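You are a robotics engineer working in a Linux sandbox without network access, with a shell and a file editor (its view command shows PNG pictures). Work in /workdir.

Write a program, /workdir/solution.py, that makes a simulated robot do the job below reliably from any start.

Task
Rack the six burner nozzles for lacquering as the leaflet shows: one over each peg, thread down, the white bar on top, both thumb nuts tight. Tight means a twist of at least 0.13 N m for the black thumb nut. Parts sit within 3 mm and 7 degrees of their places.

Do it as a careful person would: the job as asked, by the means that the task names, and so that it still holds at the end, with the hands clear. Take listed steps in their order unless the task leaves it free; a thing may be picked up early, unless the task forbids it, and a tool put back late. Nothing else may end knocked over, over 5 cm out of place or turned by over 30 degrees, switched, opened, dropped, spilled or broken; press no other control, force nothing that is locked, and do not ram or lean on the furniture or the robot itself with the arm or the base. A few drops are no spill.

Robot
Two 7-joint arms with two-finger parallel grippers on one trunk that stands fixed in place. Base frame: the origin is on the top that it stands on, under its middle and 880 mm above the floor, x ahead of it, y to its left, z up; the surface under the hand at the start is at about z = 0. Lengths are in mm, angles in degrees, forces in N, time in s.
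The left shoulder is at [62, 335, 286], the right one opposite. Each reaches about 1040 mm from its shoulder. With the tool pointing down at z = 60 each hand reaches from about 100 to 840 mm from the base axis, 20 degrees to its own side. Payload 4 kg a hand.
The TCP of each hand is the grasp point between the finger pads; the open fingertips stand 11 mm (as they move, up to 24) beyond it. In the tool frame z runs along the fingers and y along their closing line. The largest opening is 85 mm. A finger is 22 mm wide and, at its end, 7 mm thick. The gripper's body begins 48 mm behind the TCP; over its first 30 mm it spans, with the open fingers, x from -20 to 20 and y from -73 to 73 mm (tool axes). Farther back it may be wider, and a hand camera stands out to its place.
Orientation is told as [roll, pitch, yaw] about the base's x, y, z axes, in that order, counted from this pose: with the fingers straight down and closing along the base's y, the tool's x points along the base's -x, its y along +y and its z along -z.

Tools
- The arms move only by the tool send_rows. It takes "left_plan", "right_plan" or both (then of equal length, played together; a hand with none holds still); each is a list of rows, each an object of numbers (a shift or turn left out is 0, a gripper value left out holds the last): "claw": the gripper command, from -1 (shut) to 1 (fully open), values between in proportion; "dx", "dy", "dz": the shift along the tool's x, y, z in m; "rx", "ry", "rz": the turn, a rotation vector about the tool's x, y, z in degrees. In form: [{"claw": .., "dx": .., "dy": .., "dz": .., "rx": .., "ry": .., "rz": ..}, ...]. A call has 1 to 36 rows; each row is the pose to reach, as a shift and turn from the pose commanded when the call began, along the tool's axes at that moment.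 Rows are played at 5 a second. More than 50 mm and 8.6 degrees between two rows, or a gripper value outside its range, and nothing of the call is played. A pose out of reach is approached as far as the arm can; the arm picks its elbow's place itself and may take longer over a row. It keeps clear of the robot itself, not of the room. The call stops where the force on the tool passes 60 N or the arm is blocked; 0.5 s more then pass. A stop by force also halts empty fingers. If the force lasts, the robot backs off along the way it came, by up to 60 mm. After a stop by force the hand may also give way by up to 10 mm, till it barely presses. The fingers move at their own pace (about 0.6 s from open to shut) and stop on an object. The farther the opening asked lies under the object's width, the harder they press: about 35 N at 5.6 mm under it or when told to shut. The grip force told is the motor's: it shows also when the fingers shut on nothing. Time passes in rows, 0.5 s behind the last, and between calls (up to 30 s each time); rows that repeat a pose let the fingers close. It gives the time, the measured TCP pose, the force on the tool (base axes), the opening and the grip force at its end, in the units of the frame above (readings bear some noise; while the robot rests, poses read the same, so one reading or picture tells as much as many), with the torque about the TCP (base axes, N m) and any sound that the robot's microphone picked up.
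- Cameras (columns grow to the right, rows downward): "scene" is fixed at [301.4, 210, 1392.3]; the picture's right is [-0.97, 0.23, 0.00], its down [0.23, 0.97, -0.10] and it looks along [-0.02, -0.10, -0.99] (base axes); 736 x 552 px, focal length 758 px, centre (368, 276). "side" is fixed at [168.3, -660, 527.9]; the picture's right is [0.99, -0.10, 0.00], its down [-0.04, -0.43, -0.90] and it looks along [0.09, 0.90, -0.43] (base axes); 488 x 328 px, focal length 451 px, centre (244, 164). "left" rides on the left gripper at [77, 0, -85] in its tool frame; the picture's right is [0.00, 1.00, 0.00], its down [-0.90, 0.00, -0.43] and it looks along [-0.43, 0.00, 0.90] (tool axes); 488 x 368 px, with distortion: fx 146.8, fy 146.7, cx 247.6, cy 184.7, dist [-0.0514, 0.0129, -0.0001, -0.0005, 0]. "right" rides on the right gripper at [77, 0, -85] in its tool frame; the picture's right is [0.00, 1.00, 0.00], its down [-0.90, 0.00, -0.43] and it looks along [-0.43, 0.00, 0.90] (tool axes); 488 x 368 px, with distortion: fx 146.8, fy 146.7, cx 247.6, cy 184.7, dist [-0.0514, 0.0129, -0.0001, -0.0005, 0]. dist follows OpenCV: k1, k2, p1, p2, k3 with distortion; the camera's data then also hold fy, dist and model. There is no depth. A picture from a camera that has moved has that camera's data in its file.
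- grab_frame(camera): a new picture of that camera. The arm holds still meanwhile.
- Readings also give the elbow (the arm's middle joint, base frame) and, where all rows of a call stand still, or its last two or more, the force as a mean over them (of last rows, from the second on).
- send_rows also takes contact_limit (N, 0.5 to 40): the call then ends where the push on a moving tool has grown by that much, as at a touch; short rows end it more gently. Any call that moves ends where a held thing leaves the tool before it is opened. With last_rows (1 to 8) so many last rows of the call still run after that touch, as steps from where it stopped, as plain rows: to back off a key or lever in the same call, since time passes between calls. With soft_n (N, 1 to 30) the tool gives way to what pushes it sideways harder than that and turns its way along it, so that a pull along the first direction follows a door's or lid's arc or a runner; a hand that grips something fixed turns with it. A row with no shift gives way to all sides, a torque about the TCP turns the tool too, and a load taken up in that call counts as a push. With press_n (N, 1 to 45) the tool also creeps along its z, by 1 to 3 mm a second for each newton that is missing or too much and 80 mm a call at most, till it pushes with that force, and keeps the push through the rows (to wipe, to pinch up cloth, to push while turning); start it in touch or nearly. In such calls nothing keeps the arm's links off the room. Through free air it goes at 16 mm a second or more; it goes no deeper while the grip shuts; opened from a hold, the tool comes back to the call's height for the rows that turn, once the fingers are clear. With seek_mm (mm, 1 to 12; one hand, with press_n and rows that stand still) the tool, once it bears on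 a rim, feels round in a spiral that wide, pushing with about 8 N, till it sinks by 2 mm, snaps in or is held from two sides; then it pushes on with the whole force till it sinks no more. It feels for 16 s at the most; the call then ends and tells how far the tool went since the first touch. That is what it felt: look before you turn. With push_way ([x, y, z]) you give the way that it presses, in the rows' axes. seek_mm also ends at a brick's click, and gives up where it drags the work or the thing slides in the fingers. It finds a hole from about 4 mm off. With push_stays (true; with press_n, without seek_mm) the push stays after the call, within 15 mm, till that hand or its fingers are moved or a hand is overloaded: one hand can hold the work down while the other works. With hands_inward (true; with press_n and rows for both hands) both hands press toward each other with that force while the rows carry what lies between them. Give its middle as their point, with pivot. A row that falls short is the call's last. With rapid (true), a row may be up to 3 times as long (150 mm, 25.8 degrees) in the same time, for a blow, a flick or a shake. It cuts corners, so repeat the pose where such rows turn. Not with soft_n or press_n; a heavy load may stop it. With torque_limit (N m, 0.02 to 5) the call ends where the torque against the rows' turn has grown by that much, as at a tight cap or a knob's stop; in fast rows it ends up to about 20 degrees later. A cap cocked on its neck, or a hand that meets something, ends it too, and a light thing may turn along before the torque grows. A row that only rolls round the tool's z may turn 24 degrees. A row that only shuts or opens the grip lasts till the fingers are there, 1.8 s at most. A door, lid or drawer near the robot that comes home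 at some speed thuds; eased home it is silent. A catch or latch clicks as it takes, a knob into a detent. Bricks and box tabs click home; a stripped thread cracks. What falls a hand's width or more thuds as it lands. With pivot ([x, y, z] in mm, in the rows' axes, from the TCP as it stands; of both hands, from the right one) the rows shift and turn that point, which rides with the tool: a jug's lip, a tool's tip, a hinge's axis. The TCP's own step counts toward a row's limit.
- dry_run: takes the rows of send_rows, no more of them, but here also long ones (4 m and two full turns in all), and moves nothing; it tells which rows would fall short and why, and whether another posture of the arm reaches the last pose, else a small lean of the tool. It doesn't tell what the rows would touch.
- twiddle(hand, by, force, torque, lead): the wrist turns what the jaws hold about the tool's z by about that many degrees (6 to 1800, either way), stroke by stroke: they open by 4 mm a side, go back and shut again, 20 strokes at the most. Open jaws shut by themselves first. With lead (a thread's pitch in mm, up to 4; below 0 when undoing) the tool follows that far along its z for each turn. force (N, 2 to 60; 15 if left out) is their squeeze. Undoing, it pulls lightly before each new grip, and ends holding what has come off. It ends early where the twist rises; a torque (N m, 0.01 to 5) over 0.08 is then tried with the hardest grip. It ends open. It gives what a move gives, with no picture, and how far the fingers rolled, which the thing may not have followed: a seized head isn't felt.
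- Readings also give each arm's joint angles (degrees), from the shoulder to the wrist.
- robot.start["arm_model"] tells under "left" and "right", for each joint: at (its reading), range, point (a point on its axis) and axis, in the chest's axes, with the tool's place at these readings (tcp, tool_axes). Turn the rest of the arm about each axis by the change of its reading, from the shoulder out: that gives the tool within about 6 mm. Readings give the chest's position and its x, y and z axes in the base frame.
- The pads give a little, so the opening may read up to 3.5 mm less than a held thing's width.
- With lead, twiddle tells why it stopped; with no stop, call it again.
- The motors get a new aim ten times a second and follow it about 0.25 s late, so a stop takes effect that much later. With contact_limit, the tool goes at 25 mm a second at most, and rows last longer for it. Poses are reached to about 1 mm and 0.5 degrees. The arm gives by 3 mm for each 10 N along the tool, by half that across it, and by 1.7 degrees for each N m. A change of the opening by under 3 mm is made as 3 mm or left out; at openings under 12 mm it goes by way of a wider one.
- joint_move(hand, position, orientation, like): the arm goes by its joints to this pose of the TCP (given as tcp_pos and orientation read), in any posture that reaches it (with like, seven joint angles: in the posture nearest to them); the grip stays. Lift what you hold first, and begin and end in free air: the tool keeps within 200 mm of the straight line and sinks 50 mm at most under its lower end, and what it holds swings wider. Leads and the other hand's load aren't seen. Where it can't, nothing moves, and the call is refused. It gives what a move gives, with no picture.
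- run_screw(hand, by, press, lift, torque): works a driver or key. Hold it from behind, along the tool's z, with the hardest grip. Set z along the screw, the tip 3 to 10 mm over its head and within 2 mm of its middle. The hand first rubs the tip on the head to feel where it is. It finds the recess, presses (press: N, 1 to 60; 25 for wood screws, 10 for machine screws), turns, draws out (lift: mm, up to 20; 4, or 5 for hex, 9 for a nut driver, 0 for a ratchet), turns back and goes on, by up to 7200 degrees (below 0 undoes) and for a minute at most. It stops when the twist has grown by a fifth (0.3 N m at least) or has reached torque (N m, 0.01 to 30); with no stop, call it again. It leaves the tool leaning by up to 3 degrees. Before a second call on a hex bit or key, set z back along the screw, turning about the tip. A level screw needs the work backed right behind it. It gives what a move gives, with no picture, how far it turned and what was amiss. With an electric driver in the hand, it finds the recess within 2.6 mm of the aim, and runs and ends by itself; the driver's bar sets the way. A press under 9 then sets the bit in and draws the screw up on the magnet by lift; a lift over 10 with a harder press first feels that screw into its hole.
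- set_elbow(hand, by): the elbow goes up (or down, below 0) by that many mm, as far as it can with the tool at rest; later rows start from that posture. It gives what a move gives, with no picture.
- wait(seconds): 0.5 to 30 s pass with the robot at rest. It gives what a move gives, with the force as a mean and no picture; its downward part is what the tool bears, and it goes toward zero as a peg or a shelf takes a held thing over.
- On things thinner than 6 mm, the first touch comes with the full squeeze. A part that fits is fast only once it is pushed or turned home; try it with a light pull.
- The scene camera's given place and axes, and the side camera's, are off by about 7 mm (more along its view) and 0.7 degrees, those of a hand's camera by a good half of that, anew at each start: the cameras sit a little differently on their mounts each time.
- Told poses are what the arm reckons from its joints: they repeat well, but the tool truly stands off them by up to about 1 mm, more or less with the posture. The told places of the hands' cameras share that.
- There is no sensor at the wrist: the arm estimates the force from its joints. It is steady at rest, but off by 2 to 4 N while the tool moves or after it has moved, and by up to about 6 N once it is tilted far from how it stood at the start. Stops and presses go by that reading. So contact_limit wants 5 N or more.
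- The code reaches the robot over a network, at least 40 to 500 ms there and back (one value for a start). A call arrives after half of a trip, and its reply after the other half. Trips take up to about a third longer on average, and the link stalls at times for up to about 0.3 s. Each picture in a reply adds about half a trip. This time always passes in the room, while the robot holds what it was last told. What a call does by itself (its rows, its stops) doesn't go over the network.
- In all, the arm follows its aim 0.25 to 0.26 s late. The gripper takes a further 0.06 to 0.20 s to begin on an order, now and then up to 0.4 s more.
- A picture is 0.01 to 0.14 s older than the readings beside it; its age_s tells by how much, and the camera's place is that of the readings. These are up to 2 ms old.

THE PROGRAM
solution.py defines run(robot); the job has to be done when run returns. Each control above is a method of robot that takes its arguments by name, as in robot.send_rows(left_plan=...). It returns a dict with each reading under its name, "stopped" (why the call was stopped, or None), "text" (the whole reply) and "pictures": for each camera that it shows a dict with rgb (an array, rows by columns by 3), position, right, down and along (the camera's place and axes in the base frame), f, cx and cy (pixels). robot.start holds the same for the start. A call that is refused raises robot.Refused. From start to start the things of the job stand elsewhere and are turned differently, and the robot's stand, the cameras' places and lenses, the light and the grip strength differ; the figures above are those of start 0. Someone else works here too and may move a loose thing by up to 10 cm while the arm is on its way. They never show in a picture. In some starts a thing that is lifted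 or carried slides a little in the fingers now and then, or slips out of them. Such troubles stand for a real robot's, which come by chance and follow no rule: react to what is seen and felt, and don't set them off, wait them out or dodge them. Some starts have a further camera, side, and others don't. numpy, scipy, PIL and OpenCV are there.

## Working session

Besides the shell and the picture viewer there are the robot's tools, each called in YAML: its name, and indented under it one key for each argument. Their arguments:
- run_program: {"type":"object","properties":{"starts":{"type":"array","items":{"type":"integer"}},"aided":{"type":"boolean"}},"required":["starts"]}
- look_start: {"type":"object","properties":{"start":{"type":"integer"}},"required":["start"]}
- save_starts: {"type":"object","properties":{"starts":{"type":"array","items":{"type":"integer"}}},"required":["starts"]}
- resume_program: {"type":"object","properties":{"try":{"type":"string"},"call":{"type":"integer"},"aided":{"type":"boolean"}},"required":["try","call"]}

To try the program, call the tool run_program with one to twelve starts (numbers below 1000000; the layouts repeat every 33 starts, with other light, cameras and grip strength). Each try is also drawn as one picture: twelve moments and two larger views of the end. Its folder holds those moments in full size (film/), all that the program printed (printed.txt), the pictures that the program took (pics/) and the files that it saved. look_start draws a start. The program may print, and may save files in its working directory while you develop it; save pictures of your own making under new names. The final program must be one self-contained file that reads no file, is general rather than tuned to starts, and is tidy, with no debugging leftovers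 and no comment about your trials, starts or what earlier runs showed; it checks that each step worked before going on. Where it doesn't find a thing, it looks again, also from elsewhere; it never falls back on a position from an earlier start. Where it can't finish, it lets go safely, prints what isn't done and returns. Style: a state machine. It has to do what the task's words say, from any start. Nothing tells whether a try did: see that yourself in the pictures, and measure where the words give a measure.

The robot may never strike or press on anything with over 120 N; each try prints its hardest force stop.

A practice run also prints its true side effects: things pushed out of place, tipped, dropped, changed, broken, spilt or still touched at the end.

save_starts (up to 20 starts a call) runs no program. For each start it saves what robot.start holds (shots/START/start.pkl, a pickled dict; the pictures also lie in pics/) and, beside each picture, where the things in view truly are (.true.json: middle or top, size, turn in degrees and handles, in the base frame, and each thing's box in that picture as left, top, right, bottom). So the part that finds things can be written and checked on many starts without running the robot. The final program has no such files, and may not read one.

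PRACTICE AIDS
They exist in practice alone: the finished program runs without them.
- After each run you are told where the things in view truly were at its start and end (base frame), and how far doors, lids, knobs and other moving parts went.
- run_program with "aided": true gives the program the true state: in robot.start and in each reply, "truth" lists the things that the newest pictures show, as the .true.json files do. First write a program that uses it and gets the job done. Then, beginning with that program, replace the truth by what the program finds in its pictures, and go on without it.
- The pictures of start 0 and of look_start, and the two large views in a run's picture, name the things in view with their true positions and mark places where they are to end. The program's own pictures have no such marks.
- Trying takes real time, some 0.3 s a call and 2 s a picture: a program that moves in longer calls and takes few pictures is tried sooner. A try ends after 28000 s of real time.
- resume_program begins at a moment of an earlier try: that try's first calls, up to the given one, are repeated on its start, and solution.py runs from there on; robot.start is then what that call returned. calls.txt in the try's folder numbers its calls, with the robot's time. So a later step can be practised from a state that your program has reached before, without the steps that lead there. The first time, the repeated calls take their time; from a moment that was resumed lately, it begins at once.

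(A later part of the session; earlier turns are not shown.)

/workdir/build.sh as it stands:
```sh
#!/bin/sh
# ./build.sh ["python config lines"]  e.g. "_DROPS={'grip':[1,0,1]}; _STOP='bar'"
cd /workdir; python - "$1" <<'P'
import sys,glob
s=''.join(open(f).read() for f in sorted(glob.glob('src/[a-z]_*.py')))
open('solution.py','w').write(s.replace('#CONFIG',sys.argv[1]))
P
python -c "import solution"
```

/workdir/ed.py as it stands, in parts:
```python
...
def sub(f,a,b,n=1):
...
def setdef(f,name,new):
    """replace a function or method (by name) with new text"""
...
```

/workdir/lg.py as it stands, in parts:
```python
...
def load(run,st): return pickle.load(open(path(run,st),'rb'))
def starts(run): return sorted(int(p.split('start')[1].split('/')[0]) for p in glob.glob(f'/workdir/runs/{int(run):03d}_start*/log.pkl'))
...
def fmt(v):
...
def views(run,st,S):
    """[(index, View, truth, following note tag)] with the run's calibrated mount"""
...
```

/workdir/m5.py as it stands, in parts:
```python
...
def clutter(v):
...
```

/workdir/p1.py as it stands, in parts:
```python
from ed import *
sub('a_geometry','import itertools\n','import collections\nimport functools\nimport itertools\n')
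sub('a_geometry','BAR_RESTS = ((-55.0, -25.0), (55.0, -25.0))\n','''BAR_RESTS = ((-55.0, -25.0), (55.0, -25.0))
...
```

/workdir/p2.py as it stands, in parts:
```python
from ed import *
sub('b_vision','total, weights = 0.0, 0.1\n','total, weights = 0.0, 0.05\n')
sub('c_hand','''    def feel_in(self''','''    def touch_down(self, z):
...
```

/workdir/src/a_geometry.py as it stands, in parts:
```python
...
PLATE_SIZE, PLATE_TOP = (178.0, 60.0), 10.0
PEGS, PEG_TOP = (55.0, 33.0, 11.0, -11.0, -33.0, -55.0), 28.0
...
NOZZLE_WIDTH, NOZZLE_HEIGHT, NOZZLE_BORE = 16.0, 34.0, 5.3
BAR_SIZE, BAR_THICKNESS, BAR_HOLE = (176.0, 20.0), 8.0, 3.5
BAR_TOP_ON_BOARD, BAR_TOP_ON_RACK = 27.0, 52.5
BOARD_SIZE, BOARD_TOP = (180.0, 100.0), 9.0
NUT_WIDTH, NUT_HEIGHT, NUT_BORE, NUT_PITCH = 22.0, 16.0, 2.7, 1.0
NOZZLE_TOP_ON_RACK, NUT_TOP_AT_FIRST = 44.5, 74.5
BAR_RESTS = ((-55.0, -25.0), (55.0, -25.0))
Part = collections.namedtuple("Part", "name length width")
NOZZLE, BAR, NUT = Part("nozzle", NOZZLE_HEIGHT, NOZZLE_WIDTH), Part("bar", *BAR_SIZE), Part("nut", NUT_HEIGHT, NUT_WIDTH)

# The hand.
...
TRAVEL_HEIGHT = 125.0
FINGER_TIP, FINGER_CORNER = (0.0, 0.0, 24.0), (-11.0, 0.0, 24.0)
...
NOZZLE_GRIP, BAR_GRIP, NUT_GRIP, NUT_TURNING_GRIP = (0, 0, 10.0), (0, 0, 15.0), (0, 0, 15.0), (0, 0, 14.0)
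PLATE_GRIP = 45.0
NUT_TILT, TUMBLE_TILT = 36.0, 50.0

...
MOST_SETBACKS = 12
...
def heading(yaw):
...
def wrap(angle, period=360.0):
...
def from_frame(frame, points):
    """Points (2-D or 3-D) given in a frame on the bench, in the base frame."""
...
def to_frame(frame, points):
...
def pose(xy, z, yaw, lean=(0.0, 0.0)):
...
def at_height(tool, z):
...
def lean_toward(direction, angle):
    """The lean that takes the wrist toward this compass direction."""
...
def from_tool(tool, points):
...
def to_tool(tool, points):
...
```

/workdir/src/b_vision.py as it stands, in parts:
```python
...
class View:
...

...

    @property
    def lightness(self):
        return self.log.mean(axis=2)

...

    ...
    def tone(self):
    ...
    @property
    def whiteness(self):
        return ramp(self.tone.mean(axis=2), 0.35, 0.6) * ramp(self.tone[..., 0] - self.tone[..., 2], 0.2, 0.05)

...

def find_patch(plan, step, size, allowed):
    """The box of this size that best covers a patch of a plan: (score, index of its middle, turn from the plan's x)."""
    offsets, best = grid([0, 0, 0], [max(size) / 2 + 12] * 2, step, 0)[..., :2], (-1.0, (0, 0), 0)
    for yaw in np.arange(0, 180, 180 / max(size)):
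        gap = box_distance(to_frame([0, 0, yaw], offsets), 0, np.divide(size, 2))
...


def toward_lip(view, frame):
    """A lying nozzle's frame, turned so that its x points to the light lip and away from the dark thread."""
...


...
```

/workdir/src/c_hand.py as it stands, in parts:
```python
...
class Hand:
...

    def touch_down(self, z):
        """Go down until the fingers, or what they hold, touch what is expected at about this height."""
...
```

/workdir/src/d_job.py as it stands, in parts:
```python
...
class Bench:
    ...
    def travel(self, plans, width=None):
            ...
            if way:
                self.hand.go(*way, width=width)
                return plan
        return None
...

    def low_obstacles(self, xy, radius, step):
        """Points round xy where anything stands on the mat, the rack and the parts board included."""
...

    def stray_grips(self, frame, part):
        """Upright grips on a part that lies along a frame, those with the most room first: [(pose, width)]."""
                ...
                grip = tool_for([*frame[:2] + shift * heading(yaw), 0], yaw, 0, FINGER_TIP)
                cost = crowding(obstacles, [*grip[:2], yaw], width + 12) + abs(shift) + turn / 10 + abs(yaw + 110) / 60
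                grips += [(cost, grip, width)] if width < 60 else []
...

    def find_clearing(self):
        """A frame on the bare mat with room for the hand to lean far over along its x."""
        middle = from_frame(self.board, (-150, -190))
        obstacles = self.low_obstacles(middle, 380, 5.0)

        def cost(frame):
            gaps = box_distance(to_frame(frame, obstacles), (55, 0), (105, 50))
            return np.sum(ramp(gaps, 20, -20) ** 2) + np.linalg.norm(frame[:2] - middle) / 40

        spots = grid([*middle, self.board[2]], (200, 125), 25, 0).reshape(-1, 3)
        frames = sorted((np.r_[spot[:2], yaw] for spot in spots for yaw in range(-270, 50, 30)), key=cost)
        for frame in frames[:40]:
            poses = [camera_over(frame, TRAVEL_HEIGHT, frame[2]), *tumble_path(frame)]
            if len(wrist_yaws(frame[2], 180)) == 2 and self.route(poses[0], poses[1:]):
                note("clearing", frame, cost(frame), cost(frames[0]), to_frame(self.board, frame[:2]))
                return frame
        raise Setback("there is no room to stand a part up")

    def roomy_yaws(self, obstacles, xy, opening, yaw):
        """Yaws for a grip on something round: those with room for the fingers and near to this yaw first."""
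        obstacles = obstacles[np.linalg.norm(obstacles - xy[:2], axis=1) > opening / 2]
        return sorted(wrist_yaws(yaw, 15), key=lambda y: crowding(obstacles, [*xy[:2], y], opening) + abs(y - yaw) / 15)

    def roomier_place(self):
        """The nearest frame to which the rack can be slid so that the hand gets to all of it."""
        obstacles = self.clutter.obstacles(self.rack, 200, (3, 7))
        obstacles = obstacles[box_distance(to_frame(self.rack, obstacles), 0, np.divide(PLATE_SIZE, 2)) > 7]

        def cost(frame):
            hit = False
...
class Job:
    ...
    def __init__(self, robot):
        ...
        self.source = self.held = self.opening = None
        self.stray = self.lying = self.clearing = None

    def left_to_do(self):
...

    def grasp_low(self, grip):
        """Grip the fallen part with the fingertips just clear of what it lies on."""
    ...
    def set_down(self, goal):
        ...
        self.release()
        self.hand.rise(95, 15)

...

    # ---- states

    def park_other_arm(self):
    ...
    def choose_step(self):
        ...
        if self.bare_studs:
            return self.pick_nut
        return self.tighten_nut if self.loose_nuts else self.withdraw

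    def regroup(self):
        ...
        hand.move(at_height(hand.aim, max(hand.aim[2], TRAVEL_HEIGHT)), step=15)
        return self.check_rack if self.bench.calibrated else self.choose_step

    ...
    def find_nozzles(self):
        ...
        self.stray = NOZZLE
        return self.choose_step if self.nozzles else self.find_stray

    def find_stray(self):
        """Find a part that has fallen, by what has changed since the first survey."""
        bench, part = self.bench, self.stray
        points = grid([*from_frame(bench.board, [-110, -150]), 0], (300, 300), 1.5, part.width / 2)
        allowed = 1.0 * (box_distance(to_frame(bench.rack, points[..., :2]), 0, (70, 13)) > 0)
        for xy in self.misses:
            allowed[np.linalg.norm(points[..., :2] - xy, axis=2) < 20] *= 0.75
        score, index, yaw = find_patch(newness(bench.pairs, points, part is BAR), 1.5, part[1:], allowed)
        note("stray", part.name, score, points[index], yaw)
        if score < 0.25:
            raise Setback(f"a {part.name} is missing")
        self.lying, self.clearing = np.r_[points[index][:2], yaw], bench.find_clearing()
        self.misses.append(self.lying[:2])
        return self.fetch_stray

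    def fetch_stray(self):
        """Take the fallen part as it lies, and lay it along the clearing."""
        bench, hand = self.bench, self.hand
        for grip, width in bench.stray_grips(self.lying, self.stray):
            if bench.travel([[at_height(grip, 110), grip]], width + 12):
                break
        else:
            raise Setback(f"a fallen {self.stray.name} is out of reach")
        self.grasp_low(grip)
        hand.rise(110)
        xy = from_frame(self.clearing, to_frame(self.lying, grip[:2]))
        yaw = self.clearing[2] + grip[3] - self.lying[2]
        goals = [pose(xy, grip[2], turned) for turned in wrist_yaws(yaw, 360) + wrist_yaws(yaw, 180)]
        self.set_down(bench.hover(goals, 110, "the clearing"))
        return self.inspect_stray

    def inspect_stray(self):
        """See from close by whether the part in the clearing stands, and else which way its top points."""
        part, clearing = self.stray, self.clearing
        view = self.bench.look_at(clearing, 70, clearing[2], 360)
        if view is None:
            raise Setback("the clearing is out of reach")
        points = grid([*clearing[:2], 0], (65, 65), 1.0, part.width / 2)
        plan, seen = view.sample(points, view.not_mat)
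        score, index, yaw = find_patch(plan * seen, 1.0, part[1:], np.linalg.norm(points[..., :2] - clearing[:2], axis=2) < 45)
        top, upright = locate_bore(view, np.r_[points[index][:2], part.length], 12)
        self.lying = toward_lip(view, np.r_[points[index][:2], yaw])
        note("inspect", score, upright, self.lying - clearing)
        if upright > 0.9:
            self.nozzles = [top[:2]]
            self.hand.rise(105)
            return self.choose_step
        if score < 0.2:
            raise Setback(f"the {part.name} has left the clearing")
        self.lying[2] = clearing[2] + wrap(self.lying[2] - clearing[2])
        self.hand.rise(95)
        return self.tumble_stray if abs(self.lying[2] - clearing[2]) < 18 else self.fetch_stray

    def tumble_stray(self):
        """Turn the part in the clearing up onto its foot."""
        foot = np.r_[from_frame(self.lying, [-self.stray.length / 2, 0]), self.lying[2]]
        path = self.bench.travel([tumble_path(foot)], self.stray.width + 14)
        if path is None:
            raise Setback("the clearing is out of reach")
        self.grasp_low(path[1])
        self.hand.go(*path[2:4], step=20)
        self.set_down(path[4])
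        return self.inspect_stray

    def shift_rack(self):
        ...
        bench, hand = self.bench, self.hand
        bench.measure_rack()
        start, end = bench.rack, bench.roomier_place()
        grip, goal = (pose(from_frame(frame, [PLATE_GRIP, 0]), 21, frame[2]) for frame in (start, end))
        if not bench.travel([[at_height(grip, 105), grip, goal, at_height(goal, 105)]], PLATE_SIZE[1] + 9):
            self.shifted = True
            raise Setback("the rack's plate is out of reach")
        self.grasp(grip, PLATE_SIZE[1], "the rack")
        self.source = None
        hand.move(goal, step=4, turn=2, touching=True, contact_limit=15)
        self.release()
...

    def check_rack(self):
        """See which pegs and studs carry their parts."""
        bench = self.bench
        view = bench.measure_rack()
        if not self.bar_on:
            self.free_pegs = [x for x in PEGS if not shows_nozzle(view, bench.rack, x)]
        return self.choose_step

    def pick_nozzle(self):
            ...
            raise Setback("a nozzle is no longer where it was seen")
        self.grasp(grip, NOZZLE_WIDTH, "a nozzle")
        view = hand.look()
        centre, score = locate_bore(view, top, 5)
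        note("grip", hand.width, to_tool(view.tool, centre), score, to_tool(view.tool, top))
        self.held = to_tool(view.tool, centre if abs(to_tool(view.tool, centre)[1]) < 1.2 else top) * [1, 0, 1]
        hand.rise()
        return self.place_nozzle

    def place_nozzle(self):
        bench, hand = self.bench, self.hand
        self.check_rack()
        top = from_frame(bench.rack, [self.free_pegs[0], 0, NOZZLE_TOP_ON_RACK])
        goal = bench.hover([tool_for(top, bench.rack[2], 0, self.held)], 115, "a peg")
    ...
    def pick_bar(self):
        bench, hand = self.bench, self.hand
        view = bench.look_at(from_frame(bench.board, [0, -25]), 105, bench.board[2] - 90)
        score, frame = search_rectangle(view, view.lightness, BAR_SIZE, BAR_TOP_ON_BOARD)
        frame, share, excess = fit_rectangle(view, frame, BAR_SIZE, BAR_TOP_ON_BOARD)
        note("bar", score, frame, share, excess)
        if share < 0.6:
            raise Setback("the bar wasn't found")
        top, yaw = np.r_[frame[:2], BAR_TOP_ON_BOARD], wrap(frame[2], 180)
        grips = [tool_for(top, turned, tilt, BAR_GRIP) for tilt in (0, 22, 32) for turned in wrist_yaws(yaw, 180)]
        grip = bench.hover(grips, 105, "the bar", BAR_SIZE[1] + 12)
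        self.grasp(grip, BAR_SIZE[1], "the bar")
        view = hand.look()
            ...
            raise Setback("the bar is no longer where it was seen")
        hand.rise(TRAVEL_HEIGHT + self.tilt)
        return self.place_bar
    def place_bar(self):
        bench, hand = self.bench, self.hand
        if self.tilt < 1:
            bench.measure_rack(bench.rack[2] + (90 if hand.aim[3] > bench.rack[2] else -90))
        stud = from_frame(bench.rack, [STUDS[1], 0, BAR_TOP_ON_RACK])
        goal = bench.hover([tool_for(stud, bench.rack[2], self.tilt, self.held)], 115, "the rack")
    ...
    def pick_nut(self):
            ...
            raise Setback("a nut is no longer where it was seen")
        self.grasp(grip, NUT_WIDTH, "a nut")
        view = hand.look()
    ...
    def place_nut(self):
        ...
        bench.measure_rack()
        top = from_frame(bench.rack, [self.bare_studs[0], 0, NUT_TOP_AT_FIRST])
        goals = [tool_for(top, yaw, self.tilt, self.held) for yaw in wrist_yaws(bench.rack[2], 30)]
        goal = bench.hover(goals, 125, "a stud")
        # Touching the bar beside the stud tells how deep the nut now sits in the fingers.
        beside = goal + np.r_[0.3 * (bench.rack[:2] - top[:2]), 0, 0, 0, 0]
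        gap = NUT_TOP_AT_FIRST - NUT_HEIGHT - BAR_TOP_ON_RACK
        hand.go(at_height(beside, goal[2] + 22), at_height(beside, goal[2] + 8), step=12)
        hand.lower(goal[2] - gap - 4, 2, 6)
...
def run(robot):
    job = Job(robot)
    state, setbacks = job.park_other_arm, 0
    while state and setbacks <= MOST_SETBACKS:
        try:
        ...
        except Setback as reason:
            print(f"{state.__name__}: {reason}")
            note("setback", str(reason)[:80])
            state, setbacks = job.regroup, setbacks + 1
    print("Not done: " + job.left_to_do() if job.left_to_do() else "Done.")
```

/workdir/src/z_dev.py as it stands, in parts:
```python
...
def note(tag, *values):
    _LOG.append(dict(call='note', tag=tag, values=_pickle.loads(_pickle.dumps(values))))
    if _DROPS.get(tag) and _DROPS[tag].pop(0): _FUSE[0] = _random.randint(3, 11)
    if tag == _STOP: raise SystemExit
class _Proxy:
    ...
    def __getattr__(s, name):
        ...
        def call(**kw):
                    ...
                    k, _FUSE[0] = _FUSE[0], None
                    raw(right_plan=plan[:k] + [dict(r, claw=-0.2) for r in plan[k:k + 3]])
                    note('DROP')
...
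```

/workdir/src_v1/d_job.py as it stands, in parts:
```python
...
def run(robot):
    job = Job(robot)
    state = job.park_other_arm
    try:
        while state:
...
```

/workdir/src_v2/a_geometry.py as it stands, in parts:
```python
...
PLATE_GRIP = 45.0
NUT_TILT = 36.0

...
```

View /workdir/v/a.png

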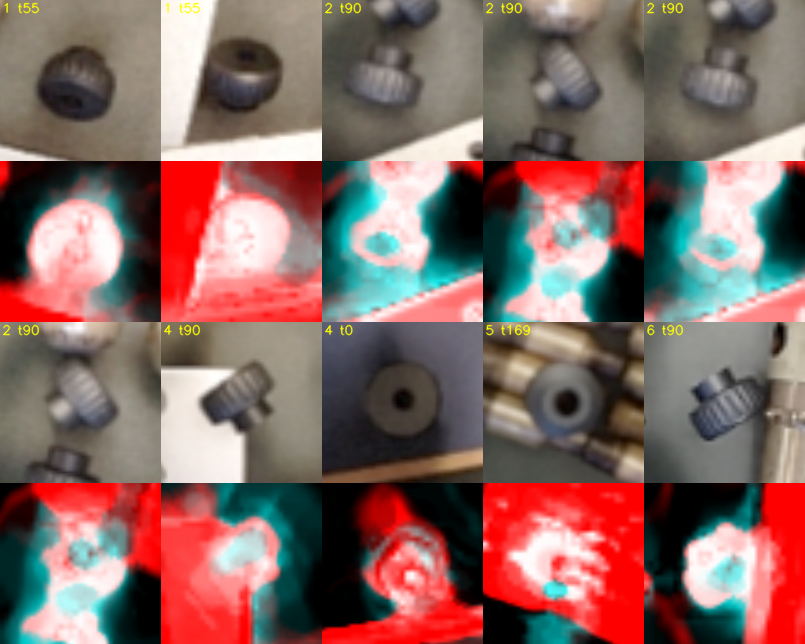

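View /workdir/v/b.png

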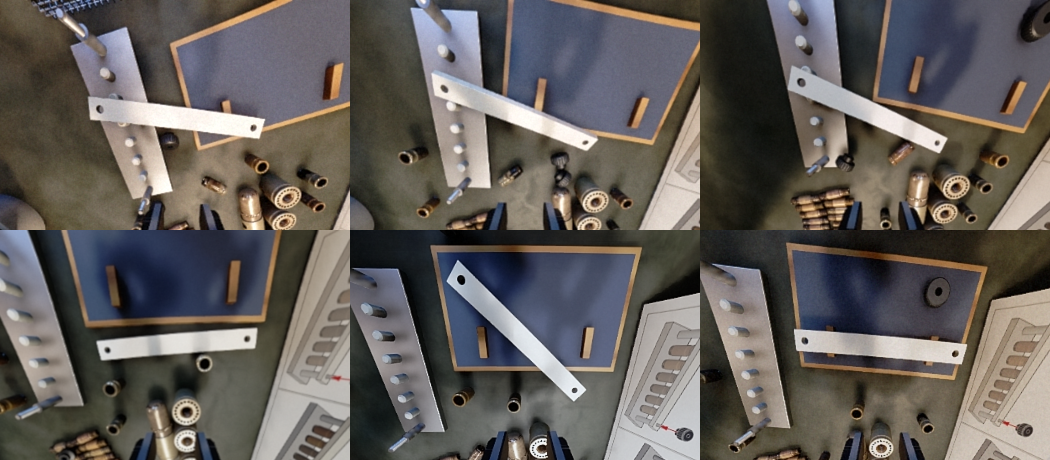

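```bash
cd /workdir && cat > p3.py <<'E'
from ed import *
setdef('b_vision','whiteness','''
    def likeness(self, part):
        """How well each pixel fits the part's colour: the bar is white, a nut black and a nozzle anything but white."""
        light, warm = self.tone.mean(axis=2), self.tone[..., 0] - self.tone[..., 2]
        white = ramp(light, 0.35, 0.6) * ramp(warm, 0.2, 0.05)
        black = ramp(light, 0.3, 0.05) * ramp(warm, 0.15, 0.03)
        return {BAR: white, NUT: self.not_mat * black, NOZZLE: self.not_mat * (1 - white)}[part]
''')
sub('b_vision','    @property\n    def likeness','    def likeness')
setdef('b_vision','newness','''
def newness(pairs, points, part, vacated=0.0):
    """How much each point of a grid shows the part's colour where the first view of each pair shows something else.

    Where vacated is 1 the colour alone counts.
    """
    total, weights = 0.0, 0.05
    for old, new in pairs:
        (was, seen), (now, still_seen) = old.sample(points, old.tone), new.sample(points, new.tone)
        seen &= still_seen
        if seen.any():
            now = now - np.median((now - was)[seen], axis=0)
            change = np.maximum(now - cv2.dilate(was, None), cv2.erode(was, None) - now).max(axis=2)
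            found = new.sample(points, new.likeness(part))[0] * np.maximum(ramp(change, 0.04, CH), vacated)
            weight = seen * np.exp(-(new.slant(points) / 0.8) ** 2)
            total, weights = total + weight * found, weights + weight
    return total / weights
''')
E
python p3.py; ./build.sh; cat > r8.py <<'E'
import lg, solution as S, numpy as np, cv2, vw
def pairs(V,j):
    k=[i for i,v in enumerate(V) if v.tag=='agreement'][0]; R=V[k-8:k+3]; N=V[j+1-V[j].note[0]:j+1]
    return [(min(R,key=lambda r:np.linalg.norm(r.tool[:3]-n.tool[:3])),n) for n in N]
if __name__=='__main__':
  ims=[]
  for st in lg.starts(24):
    V=lg.views(24,st,S); L=lg.load(24,st); j=[i for i,v in enumerate(V) if v.tag=='pairs'][0]; PP=pairs(V,j)
    board=[e['values'][0] for e in L if e.get('tag')=='board'][0]
    P=S.grid([*S.from_frame(board,[-110,-150]),0],(300,300),1.5,11)
    vac=S.box_distance(S.to_frame(board,P[...,:2]),0,(90,50))<0
    T=[v.note[0] for v in V if v.tag=='close']
    for S.CH in (0.16,0.3):
        n=S.newness(PP,P,S.NUT,vac); ok=np.ones(n.shape); out=[]
        for k in range(3):
            s,i,y=S.find_patch(n,1.5,(18,20),ok); ok[np.linalg.norm(P-P[i],axis=2)<20]=0
            t=min([t for t in T if 'nut' in t['name']],key=lambda t:np.linalg.norm(P[i]-t['centre'])); d=np.linalg.norm((P[i]-t['centre'])[:2])
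            out.append('%.2f:%s'%(s,'%.1f(t%d)'%(d,t['tilt']) if d<20 else 'X'+lg.fmt(S.to_frame(board,P[i][:2]).round())))
        print(st,S.CH,*out)
    ims.append(255*n)
    t=[t for t in T if 'bar' in t['name']][0]; out=[]
    for z in (8,18,28,38,48):
        P=S.grid([*S.from_frame(board,[-70,-50]),0],(220,220),2,z)
        n=S.newness(PP,P,S.BAR,S.box_distance(S.to_frame(board,P[...,:2]),0,(90,50))<0); s,i,y=S.find_patch(n,2,(176,20),1)
        out.append('%.2f%s%d'%(s,lg.fmt(S.to_frame([*t['centre'][:2],t['yaw']],P[i][:2]).round()),S.wrap(y-t['yaw'],180)))
    print('  bar z',t['centre'][2],t['tilt'],*out)
  vw.sheet(ims,3,'a',0.8)
E
time python r8.py
```

```text
1 0.16 0.51:3.2(t55) 0.34:3.7(t55) 0.30:X[-41 -21]
1 0.3 0.49:4.6(t55) 0.33:3.7(t55) 0.30:X[-41 -21]
  bar z 28.0 4 0.36[12 4]0 0.48[4 1]0 0.62[-2 1]-1 0.55[0 -1]0 0.40[3 -3]2
2 0.16 0.49:X[37 172] 0.40:X[13 169] 0.31:1.5(t90)
2 0.3 0.39:X[35 172] 0.38:X[13 169] 0.28:1.5(t90)
  bar z 20.0 148 0.34[2 2]-2 0.36[0 -0]-2 0.33[1 -2]-1 0.27[5 -3]0 0.20[6 -4]2
4 0.16 0.63:0.6(t0) 0.46:1.5(t90) 0.36:X[49 172]
4 0.3 0.63:0.6(t0) 0.46:1.2(t90) 0.32:X[48 173]
  bar z 20.0 169 0.60[2 1]-1 0.68[5 -0]-1 0.64[9 -0]0 0.54[-6 -0]0 0.44[-3 -1]0
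5 0.16 0.46:1.2(t169) 0.45:2.5(t0) 0.31:X[12 131]
5 0.3 0.45:2.5(t0) 0.43:1.2(t169) 0.24:X[13 133]
  bar z 4.0 0 0.52[-1 -1]0 0.36[-3 1]1 0.28[-7 3]0 0.29[-13 5]2 0.28[-17 8]2
6 0.16 0.62:2.8(t90) 0.25:X[-74 75] 0.18:X[-108 81]
6 0.3 0.56:2.1(t90) 0.24:X[-76 74] 0.16:X[-53 -11]
  bar z 13.0 0 0.20[-3 2]1 0.26[1 1]0 0.23[3 -2]-3 0.19[9 -5]-5 0.14[13 -7]-7
10 0.16 0.58:4.8(t0) 0.26:X[-80 -41] 0.25:X[-46 -42]
10 0.3 0.58:4.8(t0) 0.26:X[-80 -41] 0.25:X[-46 -42]
  bar z 23.0 0 0.61[1 3]-2 0.75[1 1]-1 0.81[1 -1]0 0.68[-3 -1]0 0.55[-1 -3]0
real	0m39.243s
user	0m36.700s
sys	0m0.874s
```

View /workdir/v/a.png

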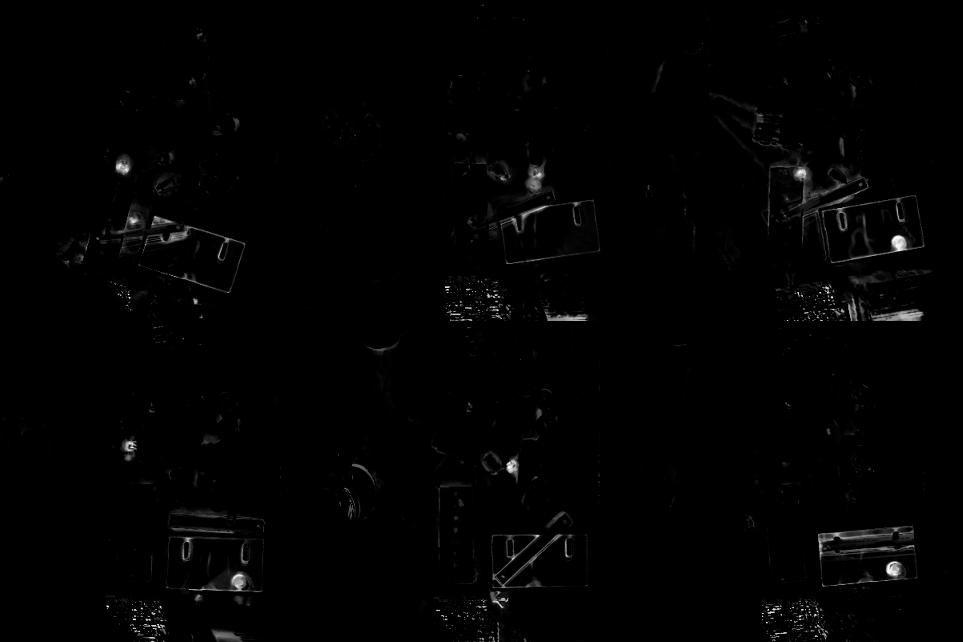

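```bash
cd /workdir && cat > p4.py <<'E'
from ed import *
sub('a_geometry','''Part = collections.namedtuple("Part", "name length width")
NOZZLE, BAR, NUT = Part("nozzle", NOZZLE_HEIGHT, NOZZLE_WIDTH), Part("bar", *BAR_SIZE), Part("nut", NUT_HEIGHT, NUT_WIDTH)
''','''# A fallen part is turned over by its tumble angle. A nut that leans on its hub or lies on its side settles upright from it.
Part = collections.namedtuple("Part", "name length width tumble")
NOZZLE = Part("nozzle", NOZZLE_HEIGHT, NOZZLE_WIDTH, 90.0)
NUT = Part("nut", NUT_HEIGHT, NUT_WIDTH, 72.0)
BAR = Part("bar", *BAR_SIZE, None)
''')
sub('a_geometry','NUT_TILT, TUMBLE_TILT = 36.0, 50.0','NUT_TILT = 36.0')
sub('b_vision','ramp(change, 0.04, CH)','ramp(change, 0.04, 0.2)')
sub('b_vision','''        white = ramp(light, 0.35, 0.6) * ramp(warm, 0.2, 0.05)
        black = ramp(light, 0.3, 0.05) * ramp(warm, 0.15, 0.03)
        return {BAR: white, NUT: self.not_mat * black, NOZZLE: self.not_mat * (1 - white)}[part]''','''        if part is BAR:
            return ramp(light, 0.35, 0.6)
        if part is NUT:
            return self.not_mat * ramp(light, 0.3, 0.05) * ramp(warm, 0.15, 0.03)
        return self.not_mat * (1 - ramp(light, 0.35, 0.6) * ramp(warm, 0.2, 0.05))''')
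sub('c_hand','''    def touch_down(self''','''    @property
    def laden(self):
        return self.reading("grasp_force") > 5 and self.width > 5

    def touch_down(self''')
sub('d_job','''                self.hand.go(*way, width=width)
''','''                self.hand.go(*way, width=width, step=14 if self.hand.laden else 40)
''')
setdef('d_job','low_obstacles','''
    def obstacles(self, clutter, xy, radius, heights, step):
        """Points round xy where things reach these heights, and those of the rack and the parts board."""
        blocks = [grid(frame, np.divide(size, 2) + rim, step, 0).reshape(-1, 3)[:, :2]
                  for frame, size, rim in ((self.rack, PLATE_SIZE, 0), (self.board, BOARD_SIZE, 5))]
        points = np.concatenate([clutter.obstacles(xy, radius, heights, step), *blocks])
        return points[np.abs(points - xy[:2]).max(axis=1) <= radius]
''')
setdef('d_job','stray_grips','''
    def stray_grips(self, frame, part, tips):
        """Upright grips on a part that lies along a frame, those with the most room first: [(pose, opening)]."""
        lasting = Clutter([view for pair in self.pairs for view in pair])
        obstacles, grips = self.obstacles(lasting, frame, 55, (3, 7), 1.5), []
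        for yaw in wrist_yaws(frame[2], 180 if part is BAR else 15):
            along, across = np.abs(heading(yaw - frame[2]))
            width = 24 if part is NUT else part.width * along + part.length * across
            for slack, shift in itertools.product((14, 8), itertools.product((0, -5, 5), (0, -2, 2))):
                xy = from_frame([*frame[:2], yaw], shift)
                gaps = box_distance(np.abs(to_frame([*xy, yaw], obstacles)), (0, (width + slack) / 2 + 4), (11, 4))
                cost = np.sum(ramp(gaps, 2, -4) ** 2) + np.linalg.norm(shift) - slack + abs(yaw + 110) / 60
                cost += 12 * across + 40 * along * across
                grips.append((cost, tool_for([*xy, tips], yaw, 0, FINGER_TIP), width + slack))
        grips.sort(key=lambda entry: entry[0])
        note("grips", [(cost, grip[3] - frame[2], width) for cost, grip, width in grips[:2]])
        return [entry[1:] for entry in grips]
''')
setdef('d_job','find_clearing','''
    def find_clearing(self):
        """A frame on the bare mat with room for the hand to lean far over along its x."""
        middle = from_frame(self.board, (-200, -180))
        low, high = (self.obstacles(self.clutter, middle, 380, heights, 5.0) for heights in ((3, 7), (22, 28)))

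        def cost(frame):
            near = ramp(np.linalg.norm(low - frame[:2], axis=1), 85, 25) ** 2
            lane = ramp(box_distance(to_frame(frame, high), (80, 0), (85, 55)), 15, -25) ** 2
            return 3 * near.sum() + lane.sum() / 10 + np.linalg.norm(frame[:2] - middle) / 40

        spots = grid([*middle, self.board[2]], (200, 140), 20, 0).reshape(-1, 3)[:, :2]
        frames = [np.r_[xy, yaw] for xy in spots for yaw in (-60, -30, 0) if xy[0] > 115 and xy[1] > -130]
        frames.sort(key=cost)
        for frame in frames[:40]:
            paths = [tumble_path(frame + error, NOZZLE) for error in ((-8, 8, 12), (-8, -8, -12))]
            if all(self.route(camera_over(frame, TRAVEL_HEIGHT, frame[2]), path) for path in paths):
                note("clearing", frame, cost(frame), cost(frames[0]), to_frame(self.board, frame[:2]))
                return frame
        raise Setback("there is no room to stand a part up")
''')
setdef('d_job','crowding','')
setdef('d_job','roomy_yaws','''
    def roomy_yaws(self, obstacles, xy, opening, yaw):
        """Yaws for a grip on something round: those with room for the fingers and near to this yaw first."""
        obstacles = obstacles[np.linalg.norm(obstacles - xy[:2], axis=1) > opening / 2]

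        def cost(turned):
            gaps = box_distance(np.abs(to_frame([*xy[:2], turned], obstacles)), (0, opening / 2 + 6), (11, 7))
            return np.sum(np.clip(1 - gaps / 6, 0, 1.5) ** 2) + abs(turned - yaw) / 15

        return sorted(wrist_yaws(yaw, 15), key=cost)
''')
setdef('d_job','tumble_path','''
def tumble_path(frame, part):
    """The poses that take a part lying at a frame, raise the end that points along its x, and set it down again.

    The hand leans along the x as it grips, turns half round in the air and leans the same way as it lets go.
    """
    tilt, corner = part.tumble / 2 + 5, from_frame(frame, [2, 0])
    grip = tool_for([*corner, 1], frame[2], tilt, FINGER_CORNER)
    goal = tool_for([*corner, part.length / 2 + 2], frame[2] - 180, tilt - part.tumble, FINGER_CORNER)
    return [at_height(grip, 80), grip, at_height(grip, 65), at_height(goal, 65), goal]
''')
sub('d_job','''        self.stray = self.lying = self.clearing = None
''','''        self.nut = self.stray = self.lying = self.clearing = None
        self.stray_top = self.rounds = self.setbacks = 0
''')
setdef('d_job','grasp','''
    def grasp(self, grip, what):
        """Come down to a grip and shut the fingers; returns their opening."""
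        hand = self.hand
        self.opening = hand.width
        hand.go(at_height(grip, min(hand.aim[2], grip[2] + 36)))
        hand.lower(grip[2], 5)
        if hand.measured[2] > grip[2] + 2.5:
            raise Setback(f"the fingers met something beside {what}")
        self.source = grip
        return hand.grip(0)

    def take(self, grip, width, what):
        if abs(self.grasp(grip, what) - width) > 2.2:
            raise Setback(f"the fingers missed {what}")
''')
for w in ('PLATE_SIZE[1], "the rack"','NOZZLE_WIDTH, "a nozzle"','BAR_SIZE[1], "the bar"','NUT_WIDTH, "a nut"'): sub('d_job','self.grasp(grip, '+w,'self.take(grip, '+w)
setdef('d_job','grasp_low','''
    def take_low(self, grip):
        """Grip the fallen part with the fingertips just clear of what it lies on."""
        hand = self.hand
        self.opening = hand.width
        hand.touch_down(grip[2])
        self.source = at_height(grip, hand.measured[2] + 1)
        hand.go(at_height(grip, self.source[2] + 3), self.source)
        note("low grip", self.source[2] - grip[2], hand.measured - self.source)
        width = hand.grip(0)
        note("low width", hand.width)
        if width < (14 if self.stray is NOZZLE else 6):
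            raise Setback(f"the fingers missed a fallen {self.stray.name}")
''')
sub('d_job','self.hand.rise(95, 15)','self.hand.rise(80, 15)')
sub('d_job','            return self.pick_nut\n','            return self.find_nut\n')
sub('d_job','        return self.check_rack if self.bench.calibrated else self.choose_step','        return self.check_rack if self.bench.calibrated and self.free_pegs else self.choose_step')
setdef('d_job','find_stray','''
    def find_stray(self):
        """Find a part that has fallen, by what has changed since the first survey."""
        bench, part, found = self.bench, self.stray, []
        for z in range(8, 60, 10) if part is BAR else [part.width / 2]:
            points = grid([*from_frame(bench.board, [-110, -150]), 0], (300, 300), 1.5, z)
            on_board, on_rack = (to_frame(frame, points[..., :2]) for frame in (bench.board, bench.rack))
            allowed = 1.0 * (on_board[..., 1] < 85) * ((part is BAR) | (box_distance(on_rack, 0, (88, 13)) > 0))
            for xy in self.misses:
                allowed[np.linalg.norm(points[..., :2] - xy, axis=2) < 20] *= 0.75
            plan = newness(bench.pairs, points, part, part is not NOZZLE and box_distance(on_board, 0, (90, 50)) < 0)
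            score, index, yaw = find_patch(plan, 1.5, part, allowed)
            found.append((score, *points[index], yaw))
        score, x, y, self.stray_top, yaw = max(found)
        note("stray", part.name, max(found))
        if score < 0.22:
            raise Setback(f"a {part.name} is missing")
        self.lying, self.rounds = np.array([x, y, yaw]), 0
        self.clearing = np.r_[from_frame(bench.board, [0, -25]), bench.board[2]] if part is BAR else bench.find_clearing()
        self.misses += [] if part is BAR else [(x, y)]
        return self.fetch_stray
''')
setdef('d_job','fetch_stray','''
    def fetch_stray(self):
        """Take the fallen part as it lies, and lay it along the clearing. That of the bar is its place on the board."""
        bench, hand, part = self.bench, self.hand, self.stray
        height = 70 if part is not BAR and np.linalg.norm((self.lying - self.clearing)[:2]) < 45 else 110
        grips = bench.stray_grips(self.lying, part, max(self.stray_top - 8, 0) if part is BAR else 0)
        for grip, opening in grips[:60]:
            if bench.travel([[at_height(grip, height), grip]], opening):
                break
        else:
            raise Setback(f"a fallen {part.name} is out of reach")
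        self.take_low(grip)
        hand.rise(height)
        xy = from_frame(self.clearing, to_frame(self.lying, grip[:2]))
        yaw = self.clearing[2] + grip[3] - self.lying[2]
        # A bar that is held on edge is set down aslant, so that it tips over onto its face.
        lean = lean_toward(self.clearing[2] - 90, 30 * (part is BAR and hand.width < 14))
        goals = [pose(xy, FINGER_TIP[2] + (part is BAR) * 12, turned, lean) for turned in wrist_yaws(yaw, 360) + wrist_yaws(yaw, 180)]
        self.set_down(bench.hover(goals, height, "the clearing"))
        return self.choose_step if part is BAR else self.inspect_stray
''')
setdef('d_job','inspect_stray','''
    def inspect_stray(self):
        """See from close by whether the part in the clearing stands, and else which way it points."""
        part, clearing = self.stray, self.clearing
        view = self.bench.look_at(clearing, 70, clearing[2], 360)
        self.rounds += 1
        if view is None or self.rounds > 10:
            raise Setback(f"a fallen {part.name} couldn't be stood up")
        score, self.lying = locate_lying(view, clearing, part)
        top, bore = (locate_bore if part is NOZZLE else locate_nut)(view, np.r_[self.lying[:2], part.length], 10 if part is NOZZLE else 4)
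        self.lying[2] = clearing[2] + wrap(self.lying[2] - clearing[2], 360 if part is NOZZLE else 180)
        note("inspect", score, bore, self.lying - clearing)
        if score < 0.3:
            raise Setback(f"the {part.name} has left the clearing")
        if bore > 0.9:
            self.nozzles, self.nut = [top[:2]], (top, np.empty((0, 2)))
            return self.pick_nozzle if part is NOZZLE else self.pick_nut
        if part is NUT and self.rounds % 4 == 0:
            self.lying[2] = clearing[2] + 70
        return self.tumble_stray if abs(self.lying[2] - clearing[2]) < 15 else self.fetch_stray
''')
setdef('d_job','tumble_stray','''
    def tumble_stray(self):
        path = self.bench.travel([tumble_path(self.lying, self.stray)], self.stray.width + 14)
        if path is None:
            return self.fetch_stray
        self.take_low(path[1])
        self.hand.go(*path[2:4], step=20)
        self.set_down(path[4])
        return self.inspect_stray
''')
setdef('b_vision','toward_lip','''
def locate_lying(view, near, part):
    """A part that lies alone on the mat near a point: (score, frame with its x toward the part's top)."""
    points = grid([*near[:2], 0], (65, 65), 1.0, part.width / 2)
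    plan, seen = view.sample(points, view.not_mat)
    plan = cv2.morphologyEx(plan * seen, cv2.MORPH_CLOSE, cv2.getStructuringElement(cv2.MORPH_ELLIPSE, (15, 15)))
    score, index, yaw = find_patch(plan, 1.0, part, np.linalg.norm(points[..., :2] - near[:2], axis=2) < 45)
    frame = np.r_[points[index][:2], yaw]
    plan = view.sample(grid(frame, (16, 5), 1.0, 12), view.lightness)[0]
    note("ends", plan[:, -3:].mean() - plan[:, :3].mean())
    return score, frame if plan[:, -3:].mean() > plan[:, :3].mean() else frame + [0, 0, 180]
''')
sub('b_vision','''def find_patch(plan, step, size, allowed):
    """The box of this size that best covers a patch of a plan: (score, index of its middle, turn from the plan's x)."""
''','''def find_patch(plan, step, part, allowed):
    """Where the outline of a lying part best covers a patch of a plan: (score, index of its middle, turn from the plan's x)."""
    size = (part.length, part.width)
''')
sub('b_vision','np.arange(0, 180, 180 / max(size))','range(0, 180, 4)')
setdef('d_job','check_rack','''
    def check_rack(self):
        """See where the rack is, and which pegs carry a nozzle."""
        view = self.bench.measure_rack()
        if not self.bar_on:
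            self.free_pegs = [x for x in PEGS if not shows_nozzle(view, self.bench.rack, x)]
        return self.choose_step
''')
sub('d_job','''        hand.rise()
        return self.place_nozzle''','''        hand.rise(105)
        return self.place_nozzle''')
sub('d_job','''        self.check_rack()
        top =''','''        top =''')
sub('d_job','''        hand.rise(105)
        self.free_pegs.pop(0)
        return self.choose_step if self.free_pegs else self.check_rack''','''        hand.rise(105)
        return self.check_rack''')
sub('d_job','''        view = hand.look()
        centre, score = locate_bore(view, from_tool(view.tool, self.held), 8)
        note("over", hand.width, to_tool(view.tool, centre) - self.held, score)
''','')
sub('d_job','''        view = bench.look_at(from_frame(bench.board, [0, -25]), 105, bench.board[2] - 90)
        score, frame = search_rectangle(view, view.lightness, BAR_SIZE, BAR_TOP_ON_BOARD)''','''        hand.rise(105)
        view = bench.look_at(from_frame(bench.board, [0, -25]), 105, bench.board[2] - 90)
        if view is None:
            raise Setback("the parts board is out of reach")
        score, frame = search_rectangle(view, view.lightness, BAR_SIZE, BAR_TOP_ON_BOARD)''')
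sub('d_job','''        if share < 0.6:
            raise Setback("the bar wasn't found")
''','''        if share < 0.6 or max(abs(to_frame(frame, from_frame(bench.board, xy))[1]) for xy in BAR_RESTS) > 14:
            return self.search_for(BAR)
        if self.stray is BAR:
            bench.measure_rack()
''')
sub('d_job','hand.rise(TRAVEL_HEIGHT + self.tilt)','hand.rise(110 + 1.5 * self.tilt)')
sub('d_job','''        if self.tilt < 1:
            bench.measure_rack(bench.rack[2] + (90 if hand.aim[3] > bench.rack[2] else -90))
''','')
sub('d_job','''    # ---- states
''','''    def search_for(self, part):
        self.stray = part
        self.bench.survey()
        return self.find_stray

    # ---- states
''')
setdef('d_job','pick_nut','''
    def find_nut(self):
        bench = self.bench
        points = grid(bench.board, (96, 56), 0.5, BOARD_TOP + NUT_HEIGHT)
        bench.measure_rack()
        for x in (-45, 45, 0):
            view = bench.look_at(from_frame(bench.board, [x, 5]), 105, bench.board[2] - 90)
            nuts = find_nuts(view, points, 0.5) if view else []
            if nuts:
                blocks = [grid([*from_frame(bench.board, xy), bench.board[2]], (5, 15), 1.5, 0) for xy in BAR_RESTS]
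                blocks += [grid([*nut[:2], 0], (10, 10), 1.5, 0) for nut in nuts[1:]]
                self.nut = locate_nut(view, nuts[0], 2)[0], np.concatenate([block.reshape(-1, 3)[:, :2] for block in blocks])
                return self.pick_nut
        return self.search_for(NUT)

    def pick_nut(self):
        bench, hand, opening = self.bench, self.hand, NUT_WIDTH + 10
        top, obstacles = self.nut
        yaws = bench.roomy_yaws(obstacles, top, opening, bench.board[2] - 90)
        if self.setbacks:
            # A nut that has fallen may lie hub up. A shallow grip tells the narrow hub from the head.
            probe = bench.hover([tool_for(top - [0, 0, 4], yaw, 0, FINGER_TIP) for yaw in yaws], 90, "a nut", opening)
            width = self.grasp(probe, "a nut")
            note("probe", width)
            self.release()
            hand.rise(90)
            if width < NUT_WIDTH - 4:
                if top[2] > NUT_HEIGHT + 1:
                    self.stray, self.clearing, self.rounds = NUT, bench.find_clearing(), 0
                self.lying = np.r_[top[:2], self.clearing[2]]
                return self.fetch_stray if top[2] > NUT_HEIGHT + 1 else self.tumble_stray
        grip = bench.hover([tool_for(top, yaw, NUT_TILT, NUT_GRIP) for yaw in yaws], 105, "a nut", opening)
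        hand.go(at_height(grip, grip[2] + 28))
        centre, score = locate_nut(hand.look(), top, 5)
        note("nut hover", centre - top, score, grip[3])
        if score < 0.4 or np.linalg.norm(centre - top) > 3.5:
            raise Setback("a nut is no longer where it was seen")
        self.take(grip, NUT_WIDTH, "a nut")
        view = hand.look()
        seen, score = locate_nut(view, centre, 5)
        note("nut grip", hand.width, to_tool(view.tool, top), to_tool(view.tool, seen), score)
        if score < 0.3 or np.linalg.norm(seen - centre) > 2.5:
            raise Setback("the nut doesn't sit between the fingers")
        self.held = to_tool(view.tool, top) * [1, 0, 1]
        hand.rise(75)
        return self.place_nut
''')
sub('d_job','''        bench.measure_rack()
        top = from_frame(bench.rack, [self.bare_studs[0], 0, NUT_TOP_AT_FIRST])
        goals = [tool_for(top, yaw, self.tilt, self.held) for yaw in wrist_yaws(bench.rack[2], 30)]
        goal = bench.hover(goals, 125, "a stud")
        # Touching the bar beside the stud tells how deep the nut now sits in the fingers.
        beside = goal + np.r_[0.3 * (bench.rack[:2] - top[:2]), 0, 0, 0, 0]
        gap = NUT_TOP_AT_FIRST - NUT_HEIGHT - BAR_TOP_ON_RACK
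        hand.go(at_height(beside, goal[2] + 22), at_height(beside, goal[2] + 8), step=12)
''','''        top = from_frame(bench.rack, [self.bare_studs[0], 0, NUT_TOP_AT_FIRST])
        # Touching the bar beside the stud tells how deep the nut now sits in the fingers.
        inward = np.r_[0.3 * (bench.rack[:2] - top[:2]), 0, 0, 0, 0]
        beside = bench.hover([tool_for(top, yaw, self.tilt, self.held) + inward for yaw in wrist_yaws(bench.rack[2], 30)], 112, "a stud")
        goal, gap = beside - inward, NUT_TOP_AT_FIRST - NUT_HEIGHT - BAR_TOP_ON_RACK
        hand.go(at_height(beside, goal[2] + 8), step=12)
''')
sub('d_job','''    state, setbacks = job.park_other_arm, 0
    while state and setbacks <= MOST_SETBACKS:''','''    state = job.park_other_arm
    while state and job.setbacks <= MOST_SETBACKS:''')
sub('d_job','state, setbacks = job.regroup, setbacks + 1','state, job.setbacks = job.regroup, job.setbacks + 1')
sub('d_job','print(f"{state.__name__}: {reason}")','print(f"{state.__name__}: {str(reason).split(\';\')[0].split(\': \')[-1]}")')
sub('z_dev','_random.randint(3, 11)','_random.randint(1, 14)')
sub('z_dev',"raw(right_plan=plan[:k] + [dict(r, claw=-0.2) for r in plan[k:k + 3]])","raw(right_plan=plan[:k] + [dict(r, claw=-0.2) for r in (plan[k:] + plan[-1:] * 2)[:3]])")
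E
python p4.py && cp -r src src_v3 && ./build.sh "
_DROPS={'bar grip':[1],'nut grip':[1,1]}; _STOP='straddle'; MOST_SETBACKS=6
_fn=Job.find_nozzles
def _f(self):
    _fn(self); self.free_pegs=[]; return self.choose_step
Job.find_nozzles=_f
"
```

```text
(no output)
```

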